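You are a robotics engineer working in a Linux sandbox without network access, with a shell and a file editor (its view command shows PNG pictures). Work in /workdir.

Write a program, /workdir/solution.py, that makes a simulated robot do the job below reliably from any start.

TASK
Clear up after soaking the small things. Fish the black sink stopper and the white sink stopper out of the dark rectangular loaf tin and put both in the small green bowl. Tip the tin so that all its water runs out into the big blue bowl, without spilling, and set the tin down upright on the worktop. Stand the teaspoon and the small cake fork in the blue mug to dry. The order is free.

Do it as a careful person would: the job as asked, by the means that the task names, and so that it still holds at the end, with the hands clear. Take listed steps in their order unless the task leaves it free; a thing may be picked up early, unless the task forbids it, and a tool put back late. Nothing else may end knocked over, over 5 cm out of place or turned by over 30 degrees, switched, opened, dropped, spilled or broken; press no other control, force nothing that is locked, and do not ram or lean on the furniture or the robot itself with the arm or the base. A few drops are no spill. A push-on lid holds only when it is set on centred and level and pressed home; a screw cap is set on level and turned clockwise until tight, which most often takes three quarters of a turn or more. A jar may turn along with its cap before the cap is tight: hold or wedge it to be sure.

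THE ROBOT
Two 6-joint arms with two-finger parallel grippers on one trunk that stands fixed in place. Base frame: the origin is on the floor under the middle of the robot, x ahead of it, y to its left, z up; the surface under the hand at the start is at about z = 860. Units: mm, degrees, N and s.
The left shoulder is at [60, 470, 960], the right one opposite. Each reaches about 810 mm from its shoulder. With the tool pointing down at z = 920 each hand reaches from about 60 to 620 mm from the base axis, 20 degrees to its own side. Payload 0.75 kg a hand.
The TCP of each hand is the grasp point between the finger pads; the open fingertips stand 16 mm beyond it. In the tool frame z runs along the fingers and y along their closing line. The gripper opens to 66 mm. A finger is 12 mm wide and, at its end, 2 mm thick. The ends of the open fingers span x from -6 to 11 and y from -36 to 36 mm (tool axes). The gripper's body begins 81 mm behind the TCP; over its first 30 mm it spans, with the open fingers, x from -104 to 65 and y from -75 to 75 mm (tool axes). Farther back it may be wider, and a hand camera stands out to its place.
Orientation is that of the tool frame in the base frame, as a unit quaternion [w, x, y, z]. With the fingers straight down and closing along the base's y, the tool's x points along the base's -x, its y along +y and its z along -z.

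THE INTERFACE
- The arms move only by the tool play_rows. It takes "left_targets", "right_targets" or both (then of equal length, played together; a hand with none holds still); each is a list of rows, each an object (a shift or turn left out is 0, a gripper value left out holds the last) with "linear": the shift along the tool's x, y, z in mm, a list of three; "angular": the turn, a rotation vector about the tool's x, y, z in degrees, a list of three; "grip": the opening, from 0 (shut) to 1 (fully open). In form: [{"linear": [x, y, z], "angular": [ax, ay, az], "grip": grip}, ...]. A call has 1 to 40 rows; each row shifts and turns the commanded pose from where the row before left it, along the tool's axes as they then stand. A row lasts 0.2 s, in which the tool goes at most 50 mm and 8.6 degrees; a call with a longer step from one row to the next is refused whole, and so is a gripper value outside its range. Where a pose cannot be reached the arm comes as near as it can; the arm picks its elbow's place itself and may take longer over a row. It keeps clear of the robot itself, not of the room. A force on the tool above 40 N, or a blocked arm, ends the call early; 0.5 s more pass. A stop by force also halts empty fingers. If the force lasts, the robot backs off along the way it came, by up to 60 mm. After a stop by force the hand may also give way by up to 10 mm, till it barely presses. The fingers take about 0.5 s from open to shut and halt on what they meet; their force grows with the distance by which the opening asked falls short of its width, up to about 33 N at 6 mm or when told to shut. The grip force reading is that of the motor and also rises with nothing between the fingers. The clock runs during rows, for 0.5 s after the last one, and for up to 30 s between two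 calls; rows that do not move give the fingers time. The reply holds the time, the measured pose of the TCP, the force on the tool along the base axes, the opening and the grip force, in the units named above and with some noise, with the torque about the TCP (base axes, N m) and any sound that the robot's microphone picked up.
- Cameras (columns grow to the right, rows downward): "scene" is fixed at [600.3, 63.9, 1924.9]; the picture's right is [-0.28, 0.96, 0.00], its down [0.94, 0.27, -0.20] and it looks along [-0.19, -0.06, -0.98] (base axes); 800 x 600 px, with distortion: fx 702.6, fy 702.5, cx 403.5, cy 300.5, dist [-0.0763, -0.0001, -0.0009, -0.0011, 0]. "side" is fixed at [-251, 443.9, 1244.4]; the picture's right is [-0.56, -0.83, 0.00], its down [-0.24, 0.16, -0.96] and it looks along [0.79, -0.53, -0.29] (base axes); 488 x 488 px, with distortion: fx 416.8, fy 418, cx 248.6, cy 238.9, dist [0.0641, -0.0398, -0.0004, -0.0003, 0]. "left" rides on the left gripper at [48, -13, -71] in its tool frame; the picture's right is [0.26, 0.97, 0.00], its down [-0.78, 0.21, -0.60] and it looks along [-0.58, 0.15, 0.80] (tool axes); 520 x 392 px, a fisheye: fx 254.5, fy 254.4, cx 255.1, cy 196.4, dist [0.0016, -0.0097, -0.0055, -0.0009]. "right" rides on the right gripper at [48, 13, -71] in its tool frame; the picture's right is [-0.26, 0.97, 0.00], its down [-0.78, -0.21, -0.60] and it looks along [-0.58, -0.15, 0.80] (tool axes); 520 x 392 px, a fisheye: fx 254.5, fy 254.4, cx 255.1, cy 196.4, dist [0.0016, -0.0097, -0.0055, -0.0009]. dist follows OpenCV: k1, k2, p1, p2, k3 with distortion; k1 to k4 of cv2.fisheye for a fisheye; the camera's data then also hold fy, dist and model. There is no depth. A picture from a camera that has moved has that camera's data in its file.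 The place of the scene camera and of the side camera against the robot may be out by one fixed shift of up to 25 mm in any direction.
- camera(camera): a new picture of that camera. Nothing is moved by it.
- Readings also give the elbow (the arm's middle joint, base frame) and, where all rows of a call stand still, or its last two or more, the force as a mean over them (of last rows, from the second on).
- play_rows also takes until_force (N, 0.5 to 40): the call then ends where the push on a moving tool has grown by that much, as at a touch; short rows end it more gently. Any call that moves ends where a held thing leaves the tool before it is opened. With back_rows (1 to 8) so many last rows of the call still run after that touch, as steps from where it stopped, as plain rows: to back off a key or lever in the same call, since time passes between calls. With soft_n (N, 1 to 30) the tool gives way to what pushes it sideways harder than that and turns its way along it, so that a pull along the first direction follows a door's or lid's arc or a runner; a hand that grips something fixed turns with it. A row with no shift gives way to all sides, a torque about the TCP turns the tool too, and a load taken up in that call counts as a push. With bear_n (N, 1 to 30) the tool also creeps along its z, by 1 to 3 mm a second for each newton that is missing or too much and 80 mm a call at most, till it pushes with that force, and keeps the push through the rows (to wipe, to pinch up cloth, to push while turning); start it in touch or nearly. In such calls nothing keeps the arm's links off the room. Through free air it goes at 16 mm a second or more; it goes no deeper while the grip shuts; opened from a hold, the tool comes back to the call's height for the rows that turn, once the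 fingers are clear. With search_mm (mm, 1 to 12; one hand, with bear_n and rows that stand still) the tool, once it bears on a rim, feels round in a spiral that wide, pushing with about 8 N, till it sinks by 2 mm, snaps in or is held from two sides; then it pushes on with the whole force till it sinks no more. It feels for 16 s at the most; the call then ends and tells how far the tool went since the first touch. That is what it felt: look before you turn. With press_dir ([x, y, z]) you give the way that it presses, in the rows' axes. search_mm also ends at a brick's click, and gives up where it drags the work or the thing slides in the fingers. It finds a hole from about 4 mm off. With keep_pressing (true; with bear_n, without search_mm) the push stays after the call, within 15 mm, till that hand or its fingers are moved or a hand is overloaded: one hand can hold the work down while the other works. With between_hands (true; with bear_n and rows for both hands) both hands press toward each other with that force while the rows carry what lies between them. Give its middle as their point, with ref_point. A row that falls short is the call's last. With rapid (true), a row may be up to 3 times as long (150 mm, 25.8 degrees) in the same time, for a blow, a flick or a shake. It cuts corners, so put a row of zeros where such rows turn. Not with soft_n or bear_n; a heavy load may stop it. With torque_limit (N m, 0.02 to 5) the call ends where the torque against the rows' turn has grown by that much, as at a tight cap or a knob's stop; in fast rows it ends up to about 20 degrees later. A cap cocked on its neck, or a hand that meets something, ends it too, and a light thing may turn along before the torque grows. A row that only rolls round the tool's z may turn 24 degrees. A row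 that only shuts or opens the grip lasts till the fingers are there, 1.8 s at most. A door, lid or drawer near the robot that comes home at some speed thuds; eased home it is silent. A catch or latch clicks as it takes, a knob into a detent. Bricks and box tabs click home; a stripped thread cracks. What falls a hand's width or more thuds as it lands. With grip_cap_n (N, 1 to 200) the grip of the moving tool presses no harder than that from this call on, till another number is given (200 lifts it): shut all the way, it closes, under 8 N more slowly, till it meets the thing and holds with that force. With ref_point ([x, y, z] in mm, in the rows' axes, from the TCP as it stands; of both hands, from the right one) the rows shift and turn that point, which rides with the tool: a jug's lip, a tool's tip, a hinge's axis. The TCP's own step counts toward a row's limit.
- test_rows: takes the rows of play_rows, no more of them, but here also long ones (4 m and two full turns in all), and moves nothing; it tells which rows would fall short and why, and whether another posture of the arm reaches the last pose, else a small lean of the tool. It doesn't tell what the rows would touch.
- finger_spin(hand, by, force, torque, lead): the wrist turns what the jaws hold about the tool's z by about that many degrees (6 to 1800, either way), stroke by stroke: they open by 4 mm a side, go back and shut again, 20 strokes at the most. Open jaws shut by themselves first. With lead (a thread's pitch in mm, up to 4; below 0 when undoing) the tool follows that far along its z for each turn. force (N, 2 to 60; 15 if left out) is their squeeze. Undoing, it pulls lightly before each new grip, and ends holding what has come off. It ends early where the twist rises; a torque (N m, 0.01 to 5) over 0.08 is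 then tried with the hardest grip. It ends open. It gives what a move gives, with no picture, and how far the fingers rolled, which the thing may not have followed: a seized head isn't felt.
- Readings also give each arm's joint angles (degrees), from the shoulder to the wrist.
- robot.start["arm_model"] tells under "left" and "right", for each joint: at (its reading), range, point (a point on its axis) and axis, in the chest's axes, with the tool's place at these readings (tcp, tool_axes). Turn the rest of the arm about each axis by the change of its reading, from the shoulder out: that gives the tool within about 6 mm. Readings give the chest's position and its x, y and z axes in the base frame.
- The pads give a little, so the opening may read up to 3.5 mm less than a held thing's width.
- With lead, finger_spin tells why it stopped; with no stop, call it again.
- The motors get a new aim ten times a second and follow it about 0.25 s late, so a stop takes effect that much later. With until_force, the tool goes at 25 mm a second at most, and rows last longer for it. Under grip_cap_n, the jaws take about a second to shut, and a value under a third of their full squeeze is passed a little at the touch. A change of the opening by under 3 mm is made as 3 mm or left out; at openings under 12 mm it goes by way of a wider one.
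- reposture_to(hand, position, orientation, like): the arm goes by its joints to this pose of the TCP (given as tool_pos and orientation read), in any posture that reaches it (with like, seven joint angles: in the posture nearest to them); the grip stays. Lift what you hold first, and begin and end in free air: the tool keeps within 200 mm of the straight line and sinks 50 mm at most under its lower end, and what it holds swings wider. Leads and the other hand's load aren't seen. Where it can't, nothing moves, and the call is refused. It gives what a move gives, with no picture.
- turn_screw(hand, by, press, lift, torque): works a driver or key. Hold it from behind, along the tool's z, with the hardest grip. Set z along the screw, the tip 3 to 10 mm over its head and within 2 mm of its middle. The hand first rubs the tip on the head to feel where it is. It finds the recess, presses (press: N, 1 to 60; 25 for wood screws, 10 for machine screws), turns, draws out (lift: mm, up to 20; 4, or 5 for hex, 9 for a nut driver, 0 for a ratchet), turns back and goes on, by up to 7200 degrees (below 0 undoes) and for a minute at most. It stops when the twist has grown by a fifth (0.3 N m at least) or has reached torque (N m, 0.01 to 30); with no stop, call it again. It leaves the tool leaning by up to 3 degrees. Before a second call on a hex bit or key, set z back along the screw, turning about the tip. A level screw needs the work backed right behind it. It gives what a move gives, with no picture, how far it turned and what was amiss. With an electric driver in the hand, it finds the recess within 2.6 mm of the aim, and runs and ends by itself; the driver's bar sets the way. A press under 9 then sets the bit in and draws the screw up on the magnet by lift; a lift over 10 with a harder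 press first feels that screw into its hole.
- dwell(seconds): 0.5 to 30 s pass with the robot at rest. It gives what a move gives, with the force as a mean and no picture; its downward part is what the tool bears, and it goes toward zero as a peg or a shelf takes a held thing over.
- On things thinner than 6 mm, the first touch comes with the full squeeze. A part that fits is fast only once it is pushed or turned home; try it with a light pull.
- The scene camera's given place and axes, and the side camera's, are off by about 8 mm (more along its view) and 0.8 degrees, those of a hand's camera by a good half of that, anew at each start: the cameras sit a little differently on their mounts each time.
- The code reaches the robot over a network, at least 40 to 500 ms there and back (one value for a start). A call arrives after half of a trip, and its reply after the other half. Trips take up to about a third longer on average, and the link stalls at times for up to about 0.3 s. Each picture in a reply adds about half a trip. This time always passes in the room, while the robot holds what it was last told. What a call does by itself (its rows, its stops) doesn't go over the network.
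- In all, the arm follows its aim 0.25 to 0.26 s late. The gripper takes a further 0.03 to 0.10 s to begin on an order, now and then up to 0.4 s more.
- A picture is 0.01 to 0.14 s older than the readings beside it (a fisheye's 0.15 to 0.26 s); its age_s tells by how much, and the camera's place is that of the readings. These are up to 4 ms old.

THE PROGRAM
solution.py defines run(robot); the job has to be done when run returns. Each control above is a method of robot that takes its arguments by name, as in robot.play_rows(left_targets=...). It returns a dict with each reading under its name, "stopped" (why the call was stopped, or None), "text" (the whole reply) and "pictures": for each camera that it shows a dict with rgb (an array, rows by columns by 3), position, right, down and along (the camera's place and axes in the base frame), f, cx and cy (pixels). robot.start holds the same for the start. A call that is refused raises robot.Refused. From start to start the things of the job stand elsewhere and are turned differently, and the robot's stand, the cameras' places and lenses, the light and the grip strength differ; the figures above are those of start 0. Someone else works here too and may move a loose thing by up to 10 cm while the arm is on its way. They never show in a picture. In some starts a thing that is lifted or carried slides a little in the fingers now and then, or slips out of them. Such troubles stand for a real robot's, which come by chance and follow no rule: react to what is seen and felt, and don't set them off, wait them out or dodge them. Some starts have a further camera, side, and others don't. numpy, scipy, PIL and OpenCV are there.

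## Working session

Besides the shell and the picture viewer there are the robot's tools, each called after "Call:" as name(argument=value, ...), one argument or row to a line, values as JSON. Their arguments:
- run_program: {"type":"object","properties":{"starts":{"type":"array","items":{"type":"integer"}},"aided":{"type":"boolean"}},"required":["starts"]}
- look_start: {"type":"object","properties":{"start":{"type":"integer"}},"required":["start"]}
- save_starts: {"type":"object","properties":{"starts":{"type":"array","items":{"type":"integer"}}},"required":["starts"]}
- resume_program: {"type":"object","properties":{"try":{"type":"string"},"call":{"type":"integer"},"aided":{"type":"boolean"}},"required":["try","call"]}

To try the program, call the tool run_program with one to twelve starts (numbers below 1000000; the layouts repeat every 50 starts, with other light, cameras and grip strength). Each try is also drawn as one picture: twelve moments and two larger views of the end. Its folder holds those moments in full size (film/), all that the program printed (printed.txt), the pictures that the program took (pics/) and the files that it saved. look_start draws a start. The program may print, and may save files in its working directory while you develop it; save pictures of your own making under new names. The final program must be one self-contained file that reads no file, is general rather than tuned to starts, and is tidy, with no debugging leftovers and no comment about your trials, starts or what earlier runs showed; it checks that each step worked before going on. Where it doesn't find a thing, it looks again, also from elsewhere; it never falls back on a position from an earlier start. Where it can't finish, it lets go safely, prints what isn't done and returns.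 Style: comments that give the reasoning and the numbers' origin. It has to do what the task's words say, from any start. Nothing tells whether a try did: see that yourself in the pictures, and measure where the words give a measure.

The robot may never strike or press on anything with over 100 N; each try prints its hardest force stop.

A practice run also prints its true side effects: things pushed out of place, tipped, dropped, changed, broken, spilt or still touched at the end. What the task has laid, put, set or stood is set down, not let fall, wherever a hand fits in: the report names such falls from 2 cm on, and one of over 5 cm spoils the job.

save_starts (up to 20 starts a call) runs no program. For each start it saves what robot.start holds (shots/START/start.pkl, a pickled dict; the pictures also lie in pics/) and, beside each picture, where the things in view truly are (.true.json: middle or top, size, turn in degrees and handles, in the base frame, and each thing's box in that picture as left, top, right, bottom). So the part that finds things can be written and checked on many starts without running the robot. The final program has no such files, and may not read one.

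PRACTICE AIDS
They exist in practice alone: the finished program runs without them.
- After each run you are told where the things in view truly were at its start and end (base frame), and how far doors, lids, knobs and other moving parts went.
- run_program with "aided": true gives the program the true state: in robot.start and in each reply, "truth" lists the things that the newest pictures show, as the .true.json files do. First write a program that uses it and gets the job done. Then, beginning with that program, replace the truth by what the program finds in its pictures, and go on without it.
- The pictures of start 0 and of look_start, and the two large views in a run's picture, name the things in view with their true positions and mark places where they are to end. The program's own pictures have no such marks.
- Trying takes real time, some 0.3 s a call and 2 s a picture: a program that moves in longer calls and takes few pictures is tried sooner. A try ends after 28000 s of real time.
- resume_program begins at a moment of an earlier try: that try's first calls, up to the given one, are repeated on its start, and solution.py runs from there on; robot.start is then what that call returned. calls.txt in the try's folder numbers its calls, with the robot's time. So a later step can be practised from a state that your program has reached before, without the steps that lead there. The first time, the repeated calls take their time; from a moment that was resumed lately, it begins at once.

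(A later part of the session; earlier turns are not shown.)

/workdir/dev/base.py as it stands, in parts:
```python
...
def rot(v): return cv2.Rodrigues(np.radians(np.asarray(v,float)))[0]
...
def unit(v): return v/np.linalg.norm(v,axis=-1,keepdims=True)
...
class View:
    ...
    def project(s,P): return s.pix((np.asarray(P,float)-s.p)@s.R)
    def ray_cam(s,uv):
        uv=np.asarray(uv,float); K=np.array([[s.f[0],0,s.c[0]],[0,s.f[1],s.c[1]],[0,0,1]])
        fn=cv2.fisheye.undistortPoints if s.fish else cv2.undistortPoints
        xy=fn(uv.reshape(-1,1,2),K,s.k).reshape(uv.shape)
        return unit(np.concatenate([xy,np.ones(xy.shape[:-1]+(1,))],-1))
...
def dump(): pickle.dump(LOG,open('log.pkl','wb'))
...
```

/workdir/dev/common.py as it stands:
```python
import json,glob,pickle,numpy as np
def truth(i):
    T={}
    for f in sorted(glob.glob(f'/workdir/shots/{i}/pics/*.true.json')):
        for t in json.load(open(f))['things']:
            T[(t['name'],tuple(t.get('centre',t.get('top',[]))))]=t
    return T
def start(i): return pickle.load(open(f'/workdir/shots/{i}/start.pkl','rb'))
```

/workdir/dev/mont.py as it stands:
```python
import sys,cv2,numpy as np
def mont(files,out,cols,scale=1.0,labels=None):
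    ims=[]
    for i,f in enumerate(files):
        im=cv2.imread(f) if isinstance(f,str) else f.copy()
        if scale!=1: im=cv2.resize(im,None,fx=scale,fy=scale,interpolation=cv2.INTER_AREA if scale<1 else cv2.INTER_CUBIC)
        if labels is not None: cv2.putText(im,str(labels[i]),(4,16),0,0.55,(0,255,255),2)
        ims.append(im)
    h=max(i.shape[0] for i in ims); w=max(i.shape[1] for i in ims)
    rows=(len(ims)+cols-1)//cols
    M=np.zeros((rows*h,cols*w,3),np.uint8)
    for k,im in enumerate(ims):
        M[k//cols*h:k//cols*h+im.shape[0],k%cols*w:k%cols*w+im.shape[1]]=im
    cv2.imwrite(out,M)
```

```bash
cd /workdir; ls runs; cat runs/004*/printed.txt | cut -c1-260
```

```text
003_start0
004_start0
004_start1
bowl66 t 3.3 p [ 562.1  142.3 1029.6] lag [-2.9  2.3 -0.4] [0.2 0.7 0.1] F [-23.4  13.8  -7.7] M [0.28, 0.22, 0.01] w 66.1 0.1 q [33.  34.7 47.9  0.3 73.2 -0.1] []
w t 5.0 p [ 562.5  142.6 1030.4] lag [-2.5  2.6  0.4] [0.  0.6 0. ] F [-22.4  14.   -8.7] M [-0.02, 0.08, 0.03] w 50.2 0.1 q [33.  34.7 47.7  0.3 73.1 -0.2] []
w t 6.8 p [ 562.8  142.5 1030.5] lag [-2.2  2.5  0.5] [0.  0.6 0. ] F [-12.3   7.3  -3.5] M [0.11, 0.32, -0.02] w 35.0 0.0 q [33.  34.7 47.7  0.3 73.1 -0.2] []
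w t 8.3 p [ 563.   142.5 1030.6] lag [-2.   2.5  0.6] [0.  0.6 0. ] F [-12.7   8.2  -2.9] M [0.1, 0.32, 0.05] w 20.1 0.0 q [33.  34.8 47.6  0.3 73.1 -0.2] []
w t 9.8 p [ 563.9  142.4 1030.6] lag [-1.1  2.4  0.6] [0.  0.3 0.1] F [-5.9  2.5  1.1] M [0.09, 0.33, -0.01] w 8.0 0.0 q [33.  34.8 47.6  0.3 72.9 -0.2] []
w t 11.5 p [ 564.6  142.  1028.9] lag [-0.4  2.  -1.1] [-0.1  0.2  0. ] F [ 4.3 -4.1  5.7] M [0.09, 0.3, -0.02] w 0.0 25.4 q [32.9 34.8 47.9  0.3 72.4 -0.2] []
 t 15.9 p [ 482.1  329.9 1069.8] lag [  2.1  -0.1 -10.2] [0.1 1.4 0.1] F [15.5 -6.9  3.2] M [-0.17, -0.34, 0.04] w 65.7 0.1 q [18.2 18.7 62.8  0.3 99.9 -0.1] []
 t 17.8 p [479.2 330.5 991.2] lag [-0.8  0.5 -8.8] [0.3 1.6 0.1] F [21.  -6.9  3.1] M [0.11, 0.33, 0.04] w 65.7 0.1 q [18.3 18.1 78.8  0.3 84.8 -0.1] []
 t 20.3 p [480.1 330.3 990.4] lag [ 0.1  0.3 -9.6] [0.1 1.3 0.3] F [15.1 -4.7  2.9] M [0.02, 0.25, 0.03] w 65.7 0.2 q [ 18.3  18.   79.1   0.3  84.1 -40. ] []
 t 24.0 p [480.1 330.2 991.3] lag [ 0.1  0.2 -8.7] [ 0.1  1.2 -0.4] F [-4.2  0.9 -5.9] M [-0.1, -0.32, -0.05] w 65.7 0.1 q [18.3 17.9 78.9  0.4 84.3 39.3] []
 t 26.9 p [480.4 330.2 991.7] lag [ 0.4  0.2 -8.3] [-0.1  1.1 -0.4] F [ 9.3 -2.5  1.3] M [-0.01, 0.01, -0.05] w 65.7 0.1 q [18.2 17.9 78.9  0.4 84.2 89.4] []
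 t 31.1 p [481.2 329.3 989.8] lag [  1.2  -0.7 -10.2] [0.1 1.3 0.1] F [16.9 -7.2  2.9] M [0.2, 0.3, 0.01] w 65.7 0.0 q [18.3  5.8 98.4  0.5 57.1 -0.4] []
 t 33.2 p [ 429.2  231.2 1038.8] lag [ -0.8   1.2 -11.2] [ 0.7  1.3 -0.1] F [-0.7  1.8 -9.1] M [-0.24, -0.22, -0.05] w 65.7 0.0 q [32.8  3.5 91.8  0.2 66.3 -0.4] []
 t 35.1 p [ 427.6  232.5 1051.9] lag [-2.4  2.5  1.9] [-0.4 -0.  -0.3] F [-16.6  11.1  -8. ] M [-0.1, -0.33, 0.0] w 65.7 0.0 q [32.7 15.5 70.9  0.3 93.4 -0.5] []
 t 37.0 p [ 429.4  132.  1052.2] lag [-0.6  2.   2.2] [-0.3  0.2  0.3] F [-20.6  20.  -13.4] M [-0.28, -0.16, -0.02] w 65.7 0.0 q [ 42.3  31.8  45.    0.3 103.2   0. ] []
 t 39.7 p [ 430.4  228.1 1040.1] lag [ 0.4 -1.9 -9.9] [ 0.6  1.3 -0.4] F [ 14.8 -11.7   6.2] M [0.14, 0.3, 0.04] w 65.7 0.0 q [ 38.1   6.   88.3 -11.5  70.9  36.9] []
 t 42.8 p [ 427.1  231.2 1050. ] lag [-2.9  1.2  0. ] [-0.2  0.   0.1] F [-13.1   6.4  -6.5] M [-0.04, -0.25, 0.13] w 65.7 0.1 q [ 27.9   3.9  89.4  12.2  70.3 -37.5] []
 t 45.5 p [ 476.7  330.7 1002.4] lag [-3.3  0.7  2.4] [-0.5  0.1 -0.3] F [-17.8   5.9  -6.4] M [-0.17, -0.25, -0.08] w 65.7 0.1 q [18.3 16.1 79.5  0.5 84.3 -0.6] []
 t 50.9 p [ 399.3 -202.5 1077.3] lag [-0.7 -2.5 -2.7] [-0.4 -0.  -0.4] F [-13.4 -11.9  -9.8] M [0.19, -0.37, -0.11] w 66.1 0.1 q [38.4 15.2 66.6 -0.3 98.5  0.3] []
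 t 52.8 p [ 431.6 -149.7 1034.5] lag [  1.6   0.3 -15.5] [-1.6  1.4 -0.4] F [15.4 13.3  4.6] M [-0.38, 0.26, -0.04] w 66.1 0.0 q [41.  13.8 78.7 -0.5 69.7  0.5] []
 t 55.9 p [ 430.7 -148.4 1035. ] lag [  0.7   1.6 -15. ] [-1.6  1.1  0.2] F [ 7.3  5.3 -0.7] M [-0.06, 0.08, 0.03] w 66.1 0.2 q [41.1 13.7 78.7 -0.4 69.5 60. ] []
 t 59.0 p [ 431.2 -148.8 1035.8] lag [  1.2   1.2 -14.2] [-1.5  1.   0.1] F [ 2.8  0.9 -4.2] M [0.08, -0.04, 0.02] w 66.1 0.2 q [ 41.1  13.6  78.7  -0.5  69.4 120.2] []
 t 61.9 p [ 430.2 -148.5 1037. ] lag [  0.2   1.5 -13. ] [-1.5  1.1  0.1] F [-3.3 -3.3 -7.7] M [0.31, -0.26, 0.02] w 66.1 0.0 q [ 41.1  13.6  78.5  -0.3  69.7 170. ] []
 t 64.0 p [ 482.6  -98.2 1083.6] lag [  2.6   1.8 -16.4] [-1.5  1.2 -0.2] F [-2.7 -1.9 -4.9] M [-0.28, 0.24, 0.01] w 66.1 0.0 q [ 41.5  13.3  78.4  -0.5  45.2 170.2] []
 t 65.9 p [ 520.1  -79.3 1102.1] lag [0.1 0.7 2.1] [-0.4  0.   0.1] F [0.7 1.6 5.7] M [-0.18, 0.38, 0.02] w 66.1 0.0 q [ 40.4  14.5  81.7  -0.5  24.  170.2] []
 t 72.2 p [ 482.9  -96.8 1080.4] lag [  2.9   3.2 -19.6] [-1.6  1.6 -0.3] F [16.1 13.4  5.1] M [-0.17, 0.35, 0.0] w 66.1 0.1 q [41.5 13.6 78.4 -0.5 45.2  0.6] []
bowl66 t 78.3 p [ 535.2   48.8 1043.7] lag [ 0.2 -1.2 -6.3] [-0.7  0.4 -0.1] F [-18.7 -20.4  -5.4] M [0.26, -0.14, 0.05] w 66.1 0.0 q [ 47.6  41.   46.5  -0.2  38.3 170. ] []
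w t 80.0 p [ 535.6   48.9 1044.2] lag [ 0.6 -1.1 -5.8] [-0.8  0.3 -0.1] F [-17.1 -20.6  -6. ] M [0.33, -0.19, 0.05] w 50.2 0.0 q [ 47.6  41.1  46.2  -0.5  38.5 170.1] []
w t 81.7 p [ 535.4   49.2 1044.2] lag [ 0.4 -0.8 -5.8] [-1.   0.2 -0.1] F [-10.9 -12.8  -3. ] M [0.28, -0.19, 0.03] w 35.0 0.1 q [ 47.7  41.2  46.1  -0.8  38.6 170.3] []
w t 83.2 p [ 535.2   49.5 1044.2] lag [ 0.2 -0.5 -5.8] [-0.8  0.2 -0.2] F [-11.8 -13.1  -2.5] M [-0.22, 0.04, -0.02] w 20.1 0.0 q [ 47.7  41.2  46.   -0.8  38.6 170.4] []
w t 84.9 p [ 535.6   49.6 1044.3] lag [ 0.6 -0.4 -5.7] [-1.   0.2 -0.4] F [-1.2 -1.5  2.2] M [-0.12, 0.17, 0.02] w 8.0 0.0 q [ 47.7  41.3  45.7  -1.1  38.8 170.6] []
w t 86.4 p [ 534.4   50.9 1044.3] lag [-0.6  0.9 -5.7] [-0.8  0.4  0.2] F [3.1 2.2 5.2] M [-0.37, 0.2, -0.04] w 0.0 25.7 q [ 47.7  41.4  45.8  -0.2  38.7 170. ] []
bowl66 t 3.4 p [ 562.1  144.2 1031.6] lag [-2.9  4.2  1.6] [-0.   0.3  0.3] F [-21.7  13.   -6.5] M [0.31, 0.29, 0.06] w 66.0 0.0 q [32.9 34.1 48.5  0.2 72.7  0. ] []
w t 5.1 p [ 562.8  143.5 1032.2] lag [-2.2  3.5  2.2] [-0.1  0.2 -0.2] F [-13.7   7.8  -3.2] M [0.27, 0.31, 0.03] w 49.9 0.1 q [32.9 34.2 48.4  0.4 72.5 -0.6] []
w t 6.8 p [ 563.6  143.4 1032.7] lag [-1.4  3.4  2.7] [-0.2  0.1 -0.2] F [-21.4  13.2  -9.2] M [-0.14, -0.33, 0.05] w 34.9 0.1 q [32.8 34.4 47.9  0.4 72.7 -0.6] []
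w t 8.2 p [ 563.8  143.4 1032.7] lag [-1.2  3.4  2.7] [-0.2  0.1 -0.2] F [-9.   4.7 -1.5] M [0.12, 0.05, -0.01] w 19.9 0.0 q [32.8 34.4 47.9  0.4 72.7 -0.6] []
w t 9.8 p [ 563.9  143.5 1032.5] lag [-1.1  3.5  2.5] [-0.2  0.1 -0.1] F [-10.1   6.5  -2.2] M [0.11, -0.02, 0.03] w 7.9 0.0 q [32.8 34.5 47.9  0.4 72.7 -0.6] []
w t 11.5 p [ 564.1  143.5 1032.4] lag [-0.9  3.5  2.4] [-0.2  0.1 -0.1] F [-10.7   5.9  -2.4] M [0.11, 0.03, 0.03] w 0.0 23.1 q [32.8 34.5 47.9  0.5 72.7 -0.6] []
 t 15.8 p [ 485.6  327.6 1067.6] lag [  5.6  -2.4 -12.4] [-0.1  1.4  0. ] F [18.7 -7.1  4.3] M [-0.13, -0.44, 0.06] w 66.0 0.1 q [18.2 19.7 61.8  0.6 99.9 -0.1] []
 t 17.7 p [484.3 328.  987.9] lag [  4.3  -2.  -12.1] [-0.1  1.8  0.1] F [18.4 -5.6  3.1] M [0.17, 0.4, 0.0] w 66.0 0.1 q [18.2 19.3 77.6  0.6 84.7 -0.1] []
 t 20.1 p [481.9 328.4 986.8] lag [  1.9  -1.6 -13.2] [-0.   1.8  0. ] F [19.7 -8.3  2.4] M [0.17, 0.16, 0.03] w 66.0 0.1 q [ 18.3  18.9  78.4   0.6  84.5 -40.2] []
 t 23.8 p [481.  329.8 987.4] lag [  1.   -0.2 -12.6] [ 0.1  1.5 -0.1] F [13.2 -3.4 -0.3] M [-0.08, 0.25, -0.03] w 66.0 0.2 q [18.2 18.4 79.   0.5 84.1 39.5] []
 t 26.7 p [480.5 329.8 987.8] lag [  0.5  -0.2 -12.2] [-0.2  1.7 -0.2] F [16.  -5.3  1.8] M [0.23, 0.29, -0.02] w 66.0 0.0 q [18.1 18.4 79.   0.7 84.2 89.4] []
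 t 30.7 p [480.  328.  989.6] lag [  0.   -2.  -10.4] [0.3 1.8 0.1] F [17.5 -7.3  2.6] M [0.23, 0.35, 0.0] w 66.0 0.1 q [18.6  5.9 98.2  0.2 57.7  0.2] []
 t 32.8 p [ 430.5  230.  1035.3] lag [  0.5   0.  -14.7] [0.4 1.4 0.3] F [-0.3  0.6 -9. ] M [-0.11, -0.34, 0.01] w 66.0 0.1 q [32.8  3.8 92.1  0.3 65.6  0. ] []
 t 34.6 p [ 428.8  230.9 1051.1] lag [-1.2  0.9  1.1] [-0.4 -0.2  0.1] F [-14.8   9.8  -9.6] M [-0.24, -0.29, 0.02] w 66.0 0.0 q [32.9 15.8 70.7  0.2 93.1  0. ] []
 t 36.5 p [ 426.9  131.8 1051.7] lag [-3.1  1.8  1.7] [-0.3 -0.   0.3] F [-18.8  18.2 -10.8] M [-0.3, -0.24, -0.01] w 66.0 0.1 q [ 42.6  31.1  46.4   0.2 102.4   0.3] []
 t 39.1 p [ 430.8  227.1 1040.5] lag [ 0.8 -2.9 -9.5] [ 0.5  1.3 -0.4] F [ 13.8 -13.1   5.4] M [0.19, 0.41, 0.04] w 66.0 0.1 q [ 38.1   6.1  88.2 -11.5  70.9  37. ] []
 t 42.2 p [ 427.9  231.  1051.5] lag [-2.1  1.   1.5] [-0.3  0.1  0.1] F [-10.2   4.4  -4. ] M [0.04, -0.2, 0.07] w 66.0 0.2 q [ 27.8   4.2  88.9  12.2  70.8 -37.4] []
 t 44.9 p [ 477.2  328.5 1002.3] lag [-2.8 -1.5  2.3] [-0.7 -0.1 -0.3] F [-16.4   4.9  -6.7] M [-0.25, -0.37, -0.04] w 66.0 0.0 q [18.5 16.3 79.3  0.6 84.2 -0.3] []
 t 50.3 p [ 398.4 -199.6 1078.4] lag [-1.6  0.4 -1.6] [-0.4 -0.  -0.4] F [-13.9 -11.8  -8.4] M [-0.01, 0.13, 0.0] w 66.0 0.0 q [38.8 15.5 66.  -0.3 98.8  0.6] []
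 t 52.1 p [ 432.3 -149.7 1033.9] lag [  2.3   0.3 -16.1] [-1.8  1.5 -0.3] F [15.7 13.2  4.6] M [-0.38, 0.35, -0.03] w 66.0 0.2 q [40.9 14.1 78.3 -0.5 69.9  0.3] []
 t 55.2 p [ 432.5 -148.7 1033.9] lag [  2.5   1.3 -16.1] [-1.7  1.1  0. ] F [ 7.9  7.9 -0.8] M [0.02, -0.15, 0.0] w 66.0 0.2 q [41.  13.9 78.5 -0.6 69.4 60.1] []
 t 58.2 p [ 431.5 -148.4 1034.5] lag [  1.5   1.6 -15.5] [-1.5  1.2  0.1] F [ 7.3  6.4 -3.1] M [0.26, -0.35, 0.03] w 66.0 0.0 q [ 41.   13.8  78.6  -0.4  69.5 119.9] []
 t 61.1 p [ 432.  -149.7 1035.1] lag [  2.    0.3 -14.9] [-1.9  1.1  0.2] F [ 4.1  3.7 -4.1] M [0.27, -0.22, 0.04] w 66.0 0.2 q [ 41.   13.8  78.6  -0.8  69.6 170. ] []
 t 63.1 p [ 483.5 -100.8 1081.5] lag [  3.5  -0.8 -18.5] [-2.1  1.4 -0.1] F [9.1 6.4 0.8] M [-0.26, 0.42, -0.02] w 66.0 0.0 q [ 41.2  13.3  78.6  -0.6  45.6 169.9] []
 t 65.0 p [ 519.3  -81.8 1100.9] lag [-0.7 -1.8  0.9] [-0.3 -0.1  0.2] F [-1.7  0.1  6.1] M [-0.36, 0.35, -0.03] w 66.0 0.0 q [ 40.2  14.   82.8   0.2  23.2 169.3] []
 t 71.3 p [ 483.8  -97.  1078.9] lag [  3.8   3.  -21.1] [-1.8  1.5 -0.3] F [12.   9.8  1.1] M [-0.04, 0.2, -0.03] w 66.0 0.0 q [41.5 13.8 78.4 -0.7 45.2  0.5] []
bowl66 t 77.3 p [ 535.9   48.9 1045.2] lag [ 0.9 -1.1 -4.8] [-0.8  0.  -0.1] F [-19.1 -21.4  -7.1] M [0.33, -0.25, 0.02] w 66.0 0.0 q [ 47.6  41.1  46.1  -0.4  38.4 169.9] []
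w t 79.0 p [ 535.8   49.  1045.6] lag [ 0.8 -1.  -4.4] [-0.9  0.1  0. ] F [-17.5 -21.   -6.7] M [0.34, -0.26, 0.01] w 49.9 0.1 q [ 47.6  41.2  45.9  -0.4  38.6 169.9] []
w t 80.6 p [ 535.6   49.1 1045.8] lag [ 0.6 -0.9 -4.2] [-0.9  0.1 -0.1] F [-18.5 -21.   -6.4] M [0.31, -0.28, 0.01] w 34.9 0.0 q [ 47.6  41.2  45.7  -0.4  38.9 169.9] []
w t 82.2 p [ 536.1   49.8 1046.2] lag [ 1.1 -0.2 -3.8] [-0.6 -0.   0.1] F [-3.9 -4.4  3. ] M [-0.16, 0.11, -0.01] w 19.9 0.1 q [ 47.6  41.2  45.8  -0.4  38.4 169.9] []
w t 83.9 p [ 536.1   50.  1046.1] lag [ 1.1  0.  -3.9] [-0.6 -0.   0.1] F [-16.3 -18.4  -5.3] M [0.33, -0.24, 0.02] w 7.9 0.2 q [ 47.6  41.3  45.7  -0.4  38.5 169.9] []
w t 85.5 p [ 536.    50.1 1045.8] lag [ 1.   0.1 -4.2] [-0.7  0.   0. ] F [-3.1 -3.5  1.6] M [0.05, -0.06, 0.0] w 0.0 23.1 q [ 47.6  41.3  45.7  -0.4  38.4 169.9] []
```

```bash
cd /workdir/dev; cat > viewlog.py <<'E'
import sys,pickle,cv2
from mont import *
d=sys.argv[1]; L=pickle.load(open(f'/workdir/runs/{d}/log.pkl','rb'))
idx=eval(sys.argv[2]) if len(sys.argv)>2 else range(len(L))
cols=int(sys.argv[3]) if len(sys.argv)>3 else 4
sc=float(sys.argv[4]) if len(sys.argv)>4 else 0.9
ims=[]
for i in idx:
    im=L[i]['pic']['rgb'][...,::-1]; im=(255*(im/255.)**0.75).astype('uint8')
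    s=sc*520/im.shape[1] if im.shape[1]>=im.shape[0]*1.2 else sc*392/im.shape[0]
    ims.append(cv2.resize(im,None,fx=s,fy=s,interpolation=cv2.INTER_AREA if s<1 else cv2.INTER_CUBIC))
mont(ims,'/workdir/dev/z.png',cols,1,[f"{i} {L[i]['tag']}" for i in idx])
E
python3 viewlog.py 004_start0 "[1,2,3,4,5,6,8,9,11,12,14,19,20,22,23,24,25,26,27,30]"
```

```text
(no output)
```

View /workdir/dev/z.png

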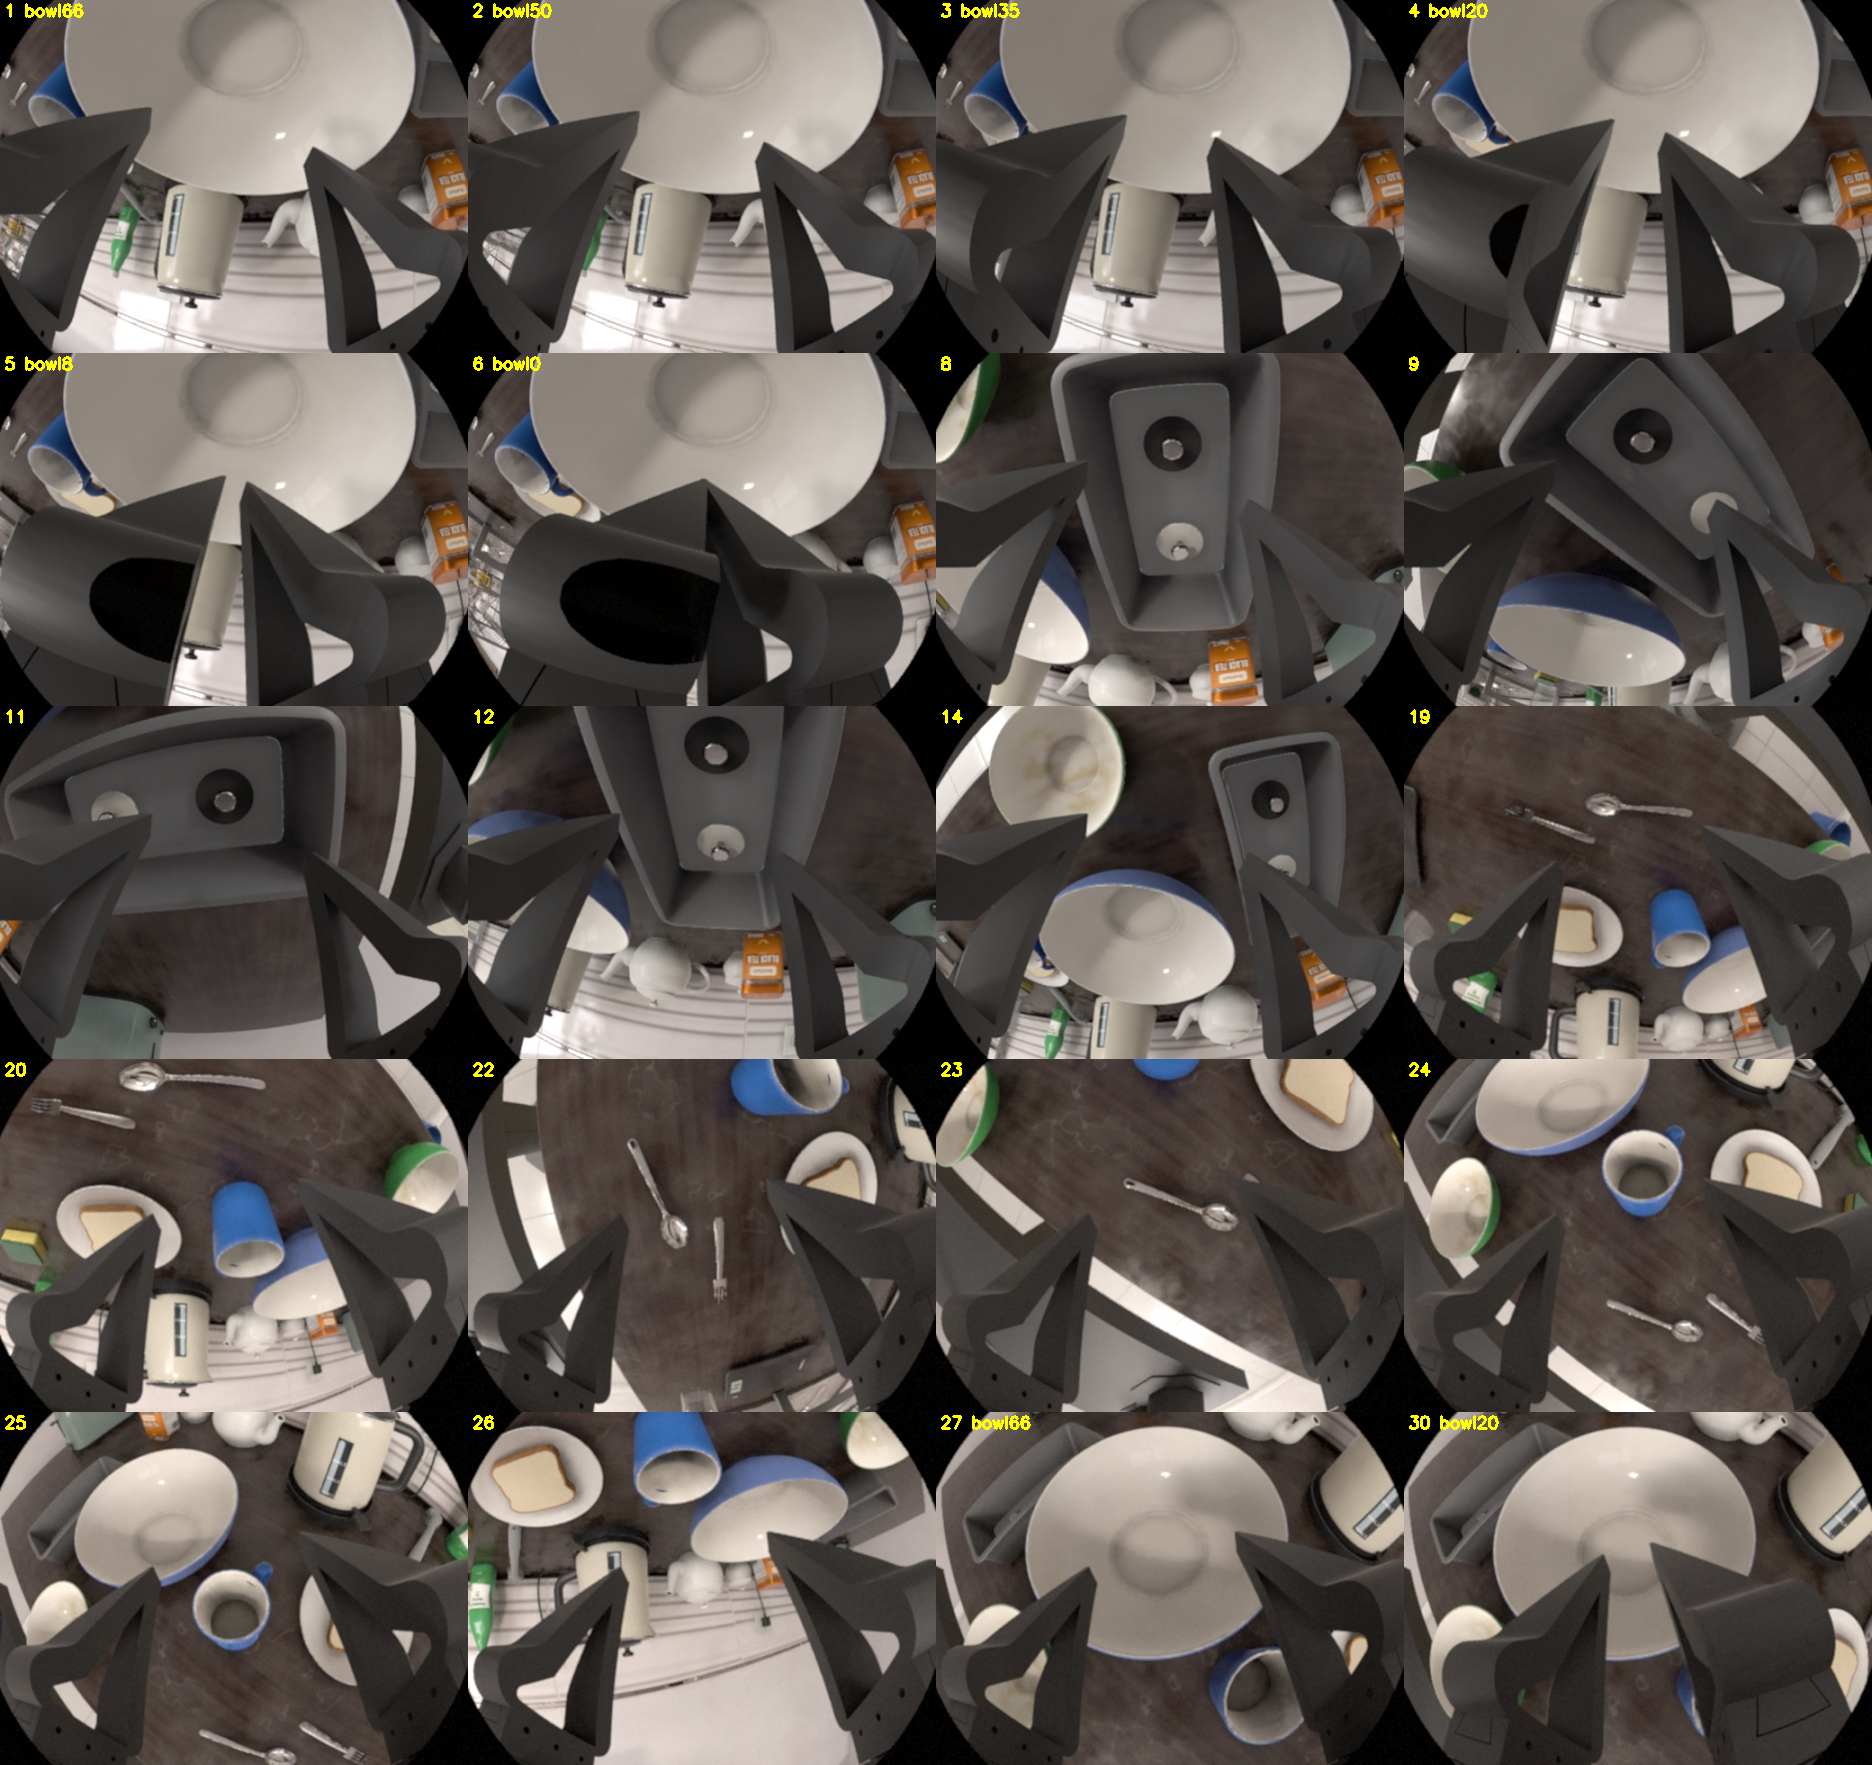

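```bash
cd /workdir/dev; cat > zz.py <<'E'
from base import *
from mont import *
L=pickle.load(open('/workdir/runs/004_start0/log.pkl','rb'))
ims=[]
for i in (1,3,4,27):
    im=L[i]['pic']['rgb'][...,::-1]; im=(255*(im/255.)**0.55).astype('uint8')
    im=cv2.resize(im,None,fx=1.9,fy=1.9,interpolation=cv2.INTER_CUBIC)
    for x in range(0,520,50):
        for y in range(0,392,50):
            cv2.circle(im,(int((x+.5)*1.9),int((y+.5)*1.9)),2,(0,0,255),-1)
            if y==0: cv2.putText(im,str(x),(int(x*1.9),14),0,.45,(0,0,255),1)
            if x==0: cv2.putText(im,str(y),(2,int(y*1.9)),0,.45,(0,0,255),1)
    ims.append(im)
mont(ims,'z.png',2)
E
python3 zz.py
```

```text
(no output)
```

View /workdir/dev/z.png

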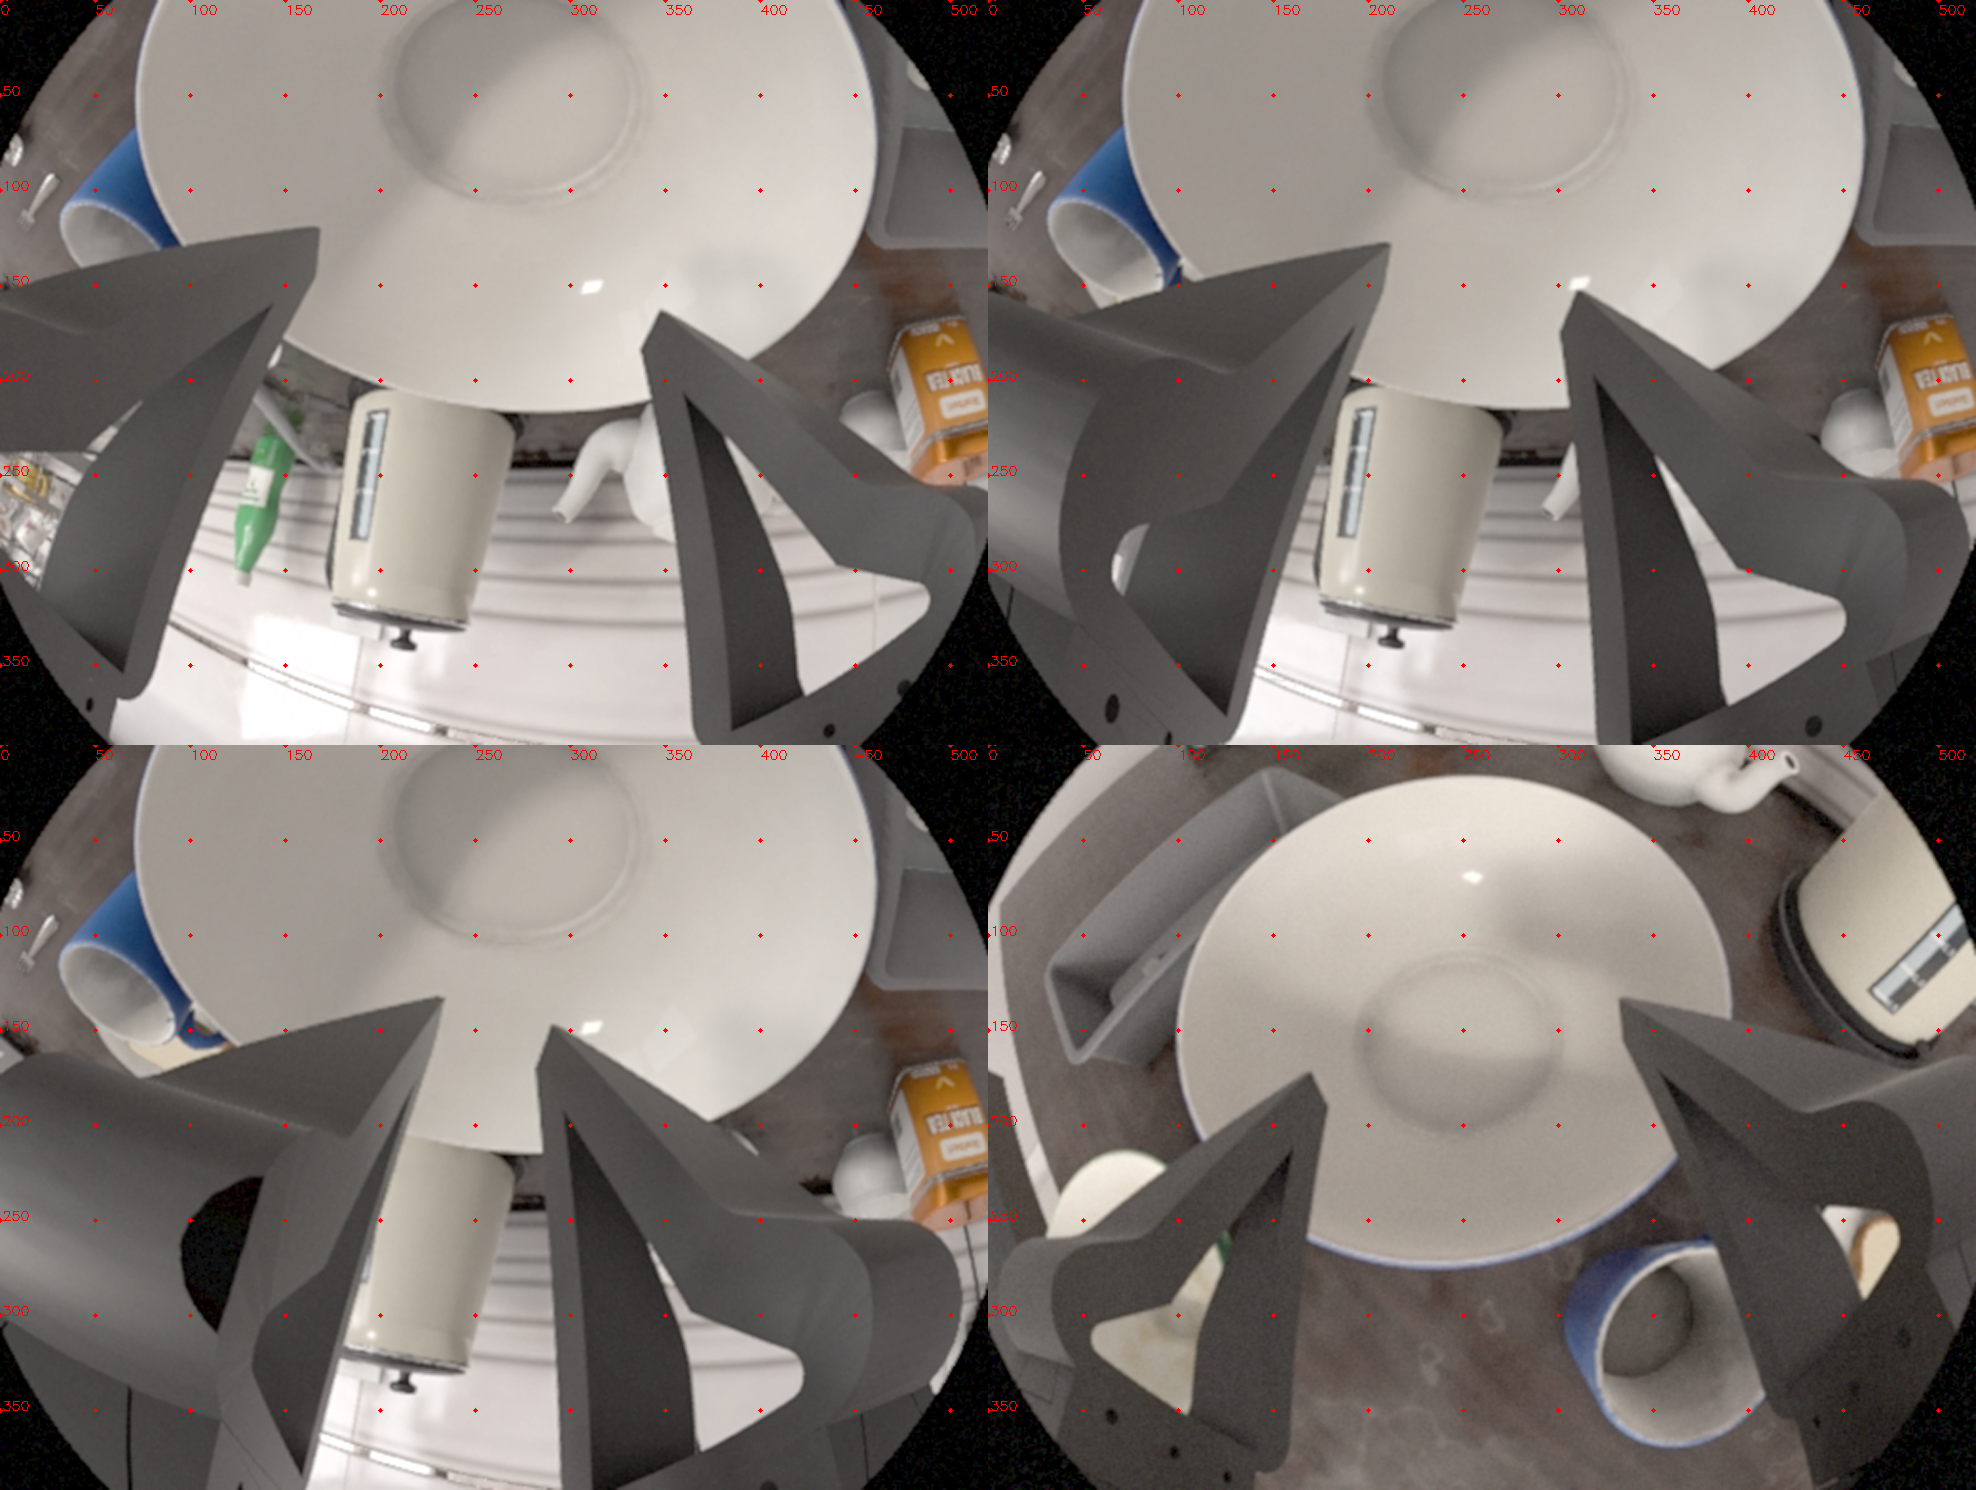

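```bash
cd /workdir/dev; cat > fing.py <<'E'
from base import *
from mont import *
from scipy.ndimage import map_coordinates
import copy
def chans(rgb,s=0.8):
    return cv2.GaussianBlur(np.sqrt(rgb.astype(np.float32)*255),(0,0),s)
def profile(img,uv,n,offs):
    P=(uv[:,None]+n[:,None]*offs[None,:,None]).astype(np.float32)
    return cv2.remap(img,P[...,0],P[...,1],cv2.INTER_LINEAR,borderMode=cv2.BORDER_REPLICATE)
def find_edges(img,uv,n,reach,pol=0):
    offs=np.arange(-reach-1,reach+1.01,0.5)
    pr=profile(img,uv,n,offs); g=(pr[:,4:]-pr[:,:-4])/2; o=offs[2:-2]
    s=np.sqrt((g**2).mean(-1)) if pol==0 else pol*g.mean(-1)
    k=np.argmax(s*np.exp(-0.5*(o/reach)**2),1); k=np.clip(k,1,len(o)-2); i=np.arange(len(k))
    a,b,c=s[i,k-1],s[i,k],s[i,k+1]
    ok=(b>=a)&(b>=c)
    d=o[k]+0.5*np.clip(0.5*(a-c)/np.minimum(a-2*b+c,-1e-6),-1,1)
    return d,np.where(ok,b,0)
def hand_view(pic,p,R):
    v=View(pic); v.p=R.T@(v.p-p); v.R=R.T@v.R; return v
def fpts(m,w):
    # m: near tip xyz, far tip xyz, near slope xy, far slope xy
    P=[];T=[];S=[]
    for s in (1,-1):
        f=np.array([1,s,1]); o=np.array([0,s*w/2,0])
        a=m[0:3];b=m[3:6]; da=np.array([m[6],m[7],-1]); db=np.array([m[8],m[9],-1])
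        for t in np.linspace(1.5,30,14): P.append((a+da*t)*f+o);T.append(da*f)
        for t in np.linspace(.2,.8,5): P.append((a+(b-a)*t)*f+o);T.append((b-a)*f/10)
        for t in np.linspace(1.5,55,20): P.append((b+db*t)*f+o);T.append(db*f)
    return np.array(P),np.array(T)
if __name__=='__main__':
    D=[]
    for j,run in enumerate(('004_start0','004_start1')):
        L=pickle.load(open(f'/workdir/runs/{run}/log.pkl','rb'))
        for i in (1,2,3,27,28,29):
            e=L[i]; a=e['arms'][e['cam']]; D.append((j*2+(e['cam']=='right'),hand_view(e['pic'],a['p'],a['R']),a['w']))
    # manual start from run 0 left
    obs=[(0,[(167,120),(167,143),(348,164),(339,184)]),(2,[(211,128),(208,153),(311,154),(302,176)])]
    m=np.array([6,0,16,-6,0,16,.3,0,-.3,0.])
    def res0(x):
        r=[]
        for k,uv in obs:
            v=copy.copy(D[k][1]); w=D[k][2]; v.p=v.p+x[:3]
            P=np.array([[x[3],-w/2,16],[-x[3],-w/2,16],[x[3],w/2,16],[-x[3],w/2,16]])
            r.append((v.project(P)-uv).ravel())
        return np.concatenate(r)
    s=least_squares(res0,[0,0,0,6]); print(s.x,s.fun)
    v=copy.copy(D[0][1]); v.p=v.p+s.x[:3]
    for uv,sg in [((100,129),-1),((50,140),-1),((0,153),-1),((150,175),-1),((100,290),-1),((83,350),-1),((400,192),1),((440,230),1),((350,250),1),((365,380),1),((361,206),1),((142,161),-1),((385,383),1),((65,352),-1)]:
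        d=v.R@v.ray_cam(np.array(uv)); print(uv,v.p+d*(sg*33-v.p[1])/d[1])
E
python3 fing.py
```

```text
[-10.5   0.6   7.3   4.6] [ 1.   0.4 -1.4  1.4  0.9 -0.1 -0.  -0.3  0.7  1.1 -0.8 -0.1 -0.2 -1.  -0.1 -1.6]
(100, 129) [ 19.9 -33.  -28.2]
(50, 140) [ 24.1 -33.  -40.9]
(0, 153) [ 27.  -33.  -49.2]
(150, 175) [ -7.3 -33.   -0.2]
(100, 290) [-12.1 -33.  -38.8]
(83, 350) [-14.3 -33.  -52.9]
(400, 192) [ 14.8  33.  -15.5]
(440, 230) [ 17.9  33.  -33.1]
(350, 250) [-11.9  33.  -11.6]
(365, 380) [-20.   33.  -51.9]
(361, 206) [ 0.3 33.  -3.7]
(142, 161) [  1.8 -33.   -7.4]
(385, 383) [-12.5  33.  -55.2]
(65, 352) [ -6.4 -33.  -56.2]
```

```bash
cd /workdir/dev; cat > fing2.py <<'E'
from fing import *
from common import *
from scipy.sparse import lil_matrix
def shifted(v,x):
    u=copy.copy(v); u.p=v.p+x[:3]; u.R=rot(x[3:6])@v.R if len(x)>3 else v.R; return u
def coarse(items,m):
    # items: (view,img,w); grid search over the camera shift
    g=np.stack(np.meshgrid(np.arange(-16,16.1,.8),np.arange(-12,12.1,.8),np.arange(-16,16.1,2),indexing='ij'),-1).reshape(-1,3)
    tot=0
    for v,img,w in items:
        P,T=fpts(m,w); P=P[::2];T=T[::2]
        gx=cv2.Sobel(img,-1,1,0)/8; gy=cv2.Sobel(img,-1,0,1)/8
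        t=unit(v.project(P+T)-v.project(P)); 
        uv=v.project(P[None]-g[:,None]).astype(np.float32)
        a=cv2.remap(gx,uv[...,0],uv[...,1],1); b=cv2.remap(gy,uv[...,0],uv[...,1],1)
        s=np.sqrt(((a*t[:,1,None]-b*t[:,0,None])**2).mean(-1)); 
        tot=tot+np.sqrt(np.minimum(s,12)).mean(1)
    return g[np.argmax(tot)],tot.max()/len(items)
if __name__=='__main__':
    m=np.array([4.6,0,16,-4.6,0,16,.32,0,-.2,0.])
    G=[]
    for j,run in enumerate(('004_start0','004_start1')):
        L=pickle.load(open(f'/workdir/runs/{run}/log.pkl','rb'))
        for ii in ((1,2,3,8,14),(27,28,29,24,26)):
            it=[]
            for i in ii:
                e=L[i]; a=e['arms'][e['cam']]; it.append((hand_view(e['pic'],a['p'],a['R']),chans(e['pic']['rgb']),a['w']))
            G.append(it)
    for i in range(2,40):
        s=start(i)
        for h in('left','right'):
            R=Rotation.from_quat(s[h+'_orientation'],scalar_first=True).as_matrix()
            G.append([(hand_view(s['pictures'][h],np.array(s[h+'_tool_pos']),R),chans(s['pictures'][h]['rgb']),s[h+'_grip_width'])])
    X=np.zeros((len(G),6))
    for k,it in enumerate(G): X[k,:3],sc=coarse(it,m)
    print(X[:,:3].mean(0),X[:,:3].std(0))
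    for reach in (6,4,3,2):
        O=[]
        for k,it in enumerate(G):
            for v,img,w in it:
                u=shifted(v,X[k]); P,T=fpts(m,w); uv=u.project(P); t=unit(u.project(P+T)-uv); n=t[:,::-1]*[1,-1]
                d,s=find_edges(img,uv,n,reach); ok=(s>1.5)&(uv>3).all(1)&(uv<[516,388]).all(1)
                O.append((k,v,w,uv+n*d[:,None],n,ok*np.minimum(s/5,1)))
        def res(x):
            mm=x[:10]; XX=x[10:].reshape(-1,6); r=[]
            for k,v,w,q,n,wt in O: r.append(((shifted(v,XX[k]).project(fpts(mm,w)[0])-q)*n).sum(1)*wt)
            r.append((XX/[10,10,10,1,1,1]).ravel())
            return np.concatenate(r)
        x0=np.r_[m,X.ravel()]; S=lil_matrix((len(res(x0)),len(x0))); a=0
        for k,v,w,q,n,wt in O: S[a:a+len(q),:10]=1; S[a:a+len(q),10+6*k:16+6*k]=1; a+=len(q)
        for j in range(X.size): S[a+j,10+j]=1
        s=least_squares(res,x0,jac_sparsity=S,loss='cauchy',f_scale=0.5,x_scale='jac',max_nfev=25); m=s.x[:10]; X=s.x[10:].reshape(-1,6)
        print(np.round(m,3).tolist(),np.median(abs(s.fun)))
    np.set_printoptions(precision=2)
    print(X[:12]); print('left',X[0::2].mean(0),X[0::2].std(0)); print('right',X[1::2].mean(0),X[1::2].std(0))
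    pickle.dump((m,X),open('fing.pkl','wb'))
    ims=[]
    for k in list(range(0,16)):
        v,img,w=G[k][0]; im=cv2.cvtColor(img.astype(np.uint8),cv2.COLOR_RGB2BGR)
        for p in shifted(v,X[k]).project(fpts(m,w)[0]): cv2.circle(im,tuple(int(round(a)) for a in p),1,(0,0,255),-1)
        ims.append(im)
    mont(ims,'z.png',4,0.9)
E
time python3 fing2.py
```

```text
[-3.4  0.6  0.1] [5.1 4.  6.2]
[4.588, 0.088, 15.899, -4.723, 0.027, 16.112, 0.322, 0.03, -0.205, 0.004] 0.30995849981465806
[4.605, 0.154, 15.891, -4.825, 0.03, 16.092, 0.322, 0.044, -0.206, 0.007] 0.20499550969129376
[4.622, 0.188, 15.883, -4.891, 0.033, 16.053, 0.322, 0.05, -0.208, 0.009] 0.12497255253204734
[4.629, 0.2, 15.91, -4.935, 0.038, 15.947, 0.32, 0.054, -0.209, 0.01] 0.036199091454713554
[[-10.07   1.53   5.34   0.58  -0.09  -0.31]
 [ -2.48   0.78  -1.68  -0.26  -0.08   0.31]
 [ -1.58   1.45  -5.17   0.61   0.22  -0.47]
 [ -2.32   5.05   0.86  -0.52   0.24   0.67]
 [ -0.1   -0.84   1.63   0.25   0.27   0.11]
 [ 10.5    5.33   8.05  -0.31  -0.31   0.14]
 [  4.72   1.64  16.06  -0.02   0.1   -0.03]
 [ -1.9   -2.4    4.98  -0.35  -0.32  -0.09]
 [ -8.73   8.9    7.9   -0.14   0.35   0.25]
 [ -7.28  -5.97  15.83  -0.53  -0.08   0.21]
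 [ -3.9    1.9   -9.25   0.26  -0.53  -0.23]
 [  0.82  -0.74  -3.69  -0.07  -0.06  -0.02]]
left [-3.15  2.13 -0.38  0.38  0.07 -0.15] [5.19 4.17 7.04 0.28 0.22 0.22]
right [-3.37 -1.02  0.83 -0.31 -0.04  0.16] [5.12 3.2  5.49 0.32 0.33 0.28]
real	1m4.408s
user	1m0.778s
sys	0m2.241s
```

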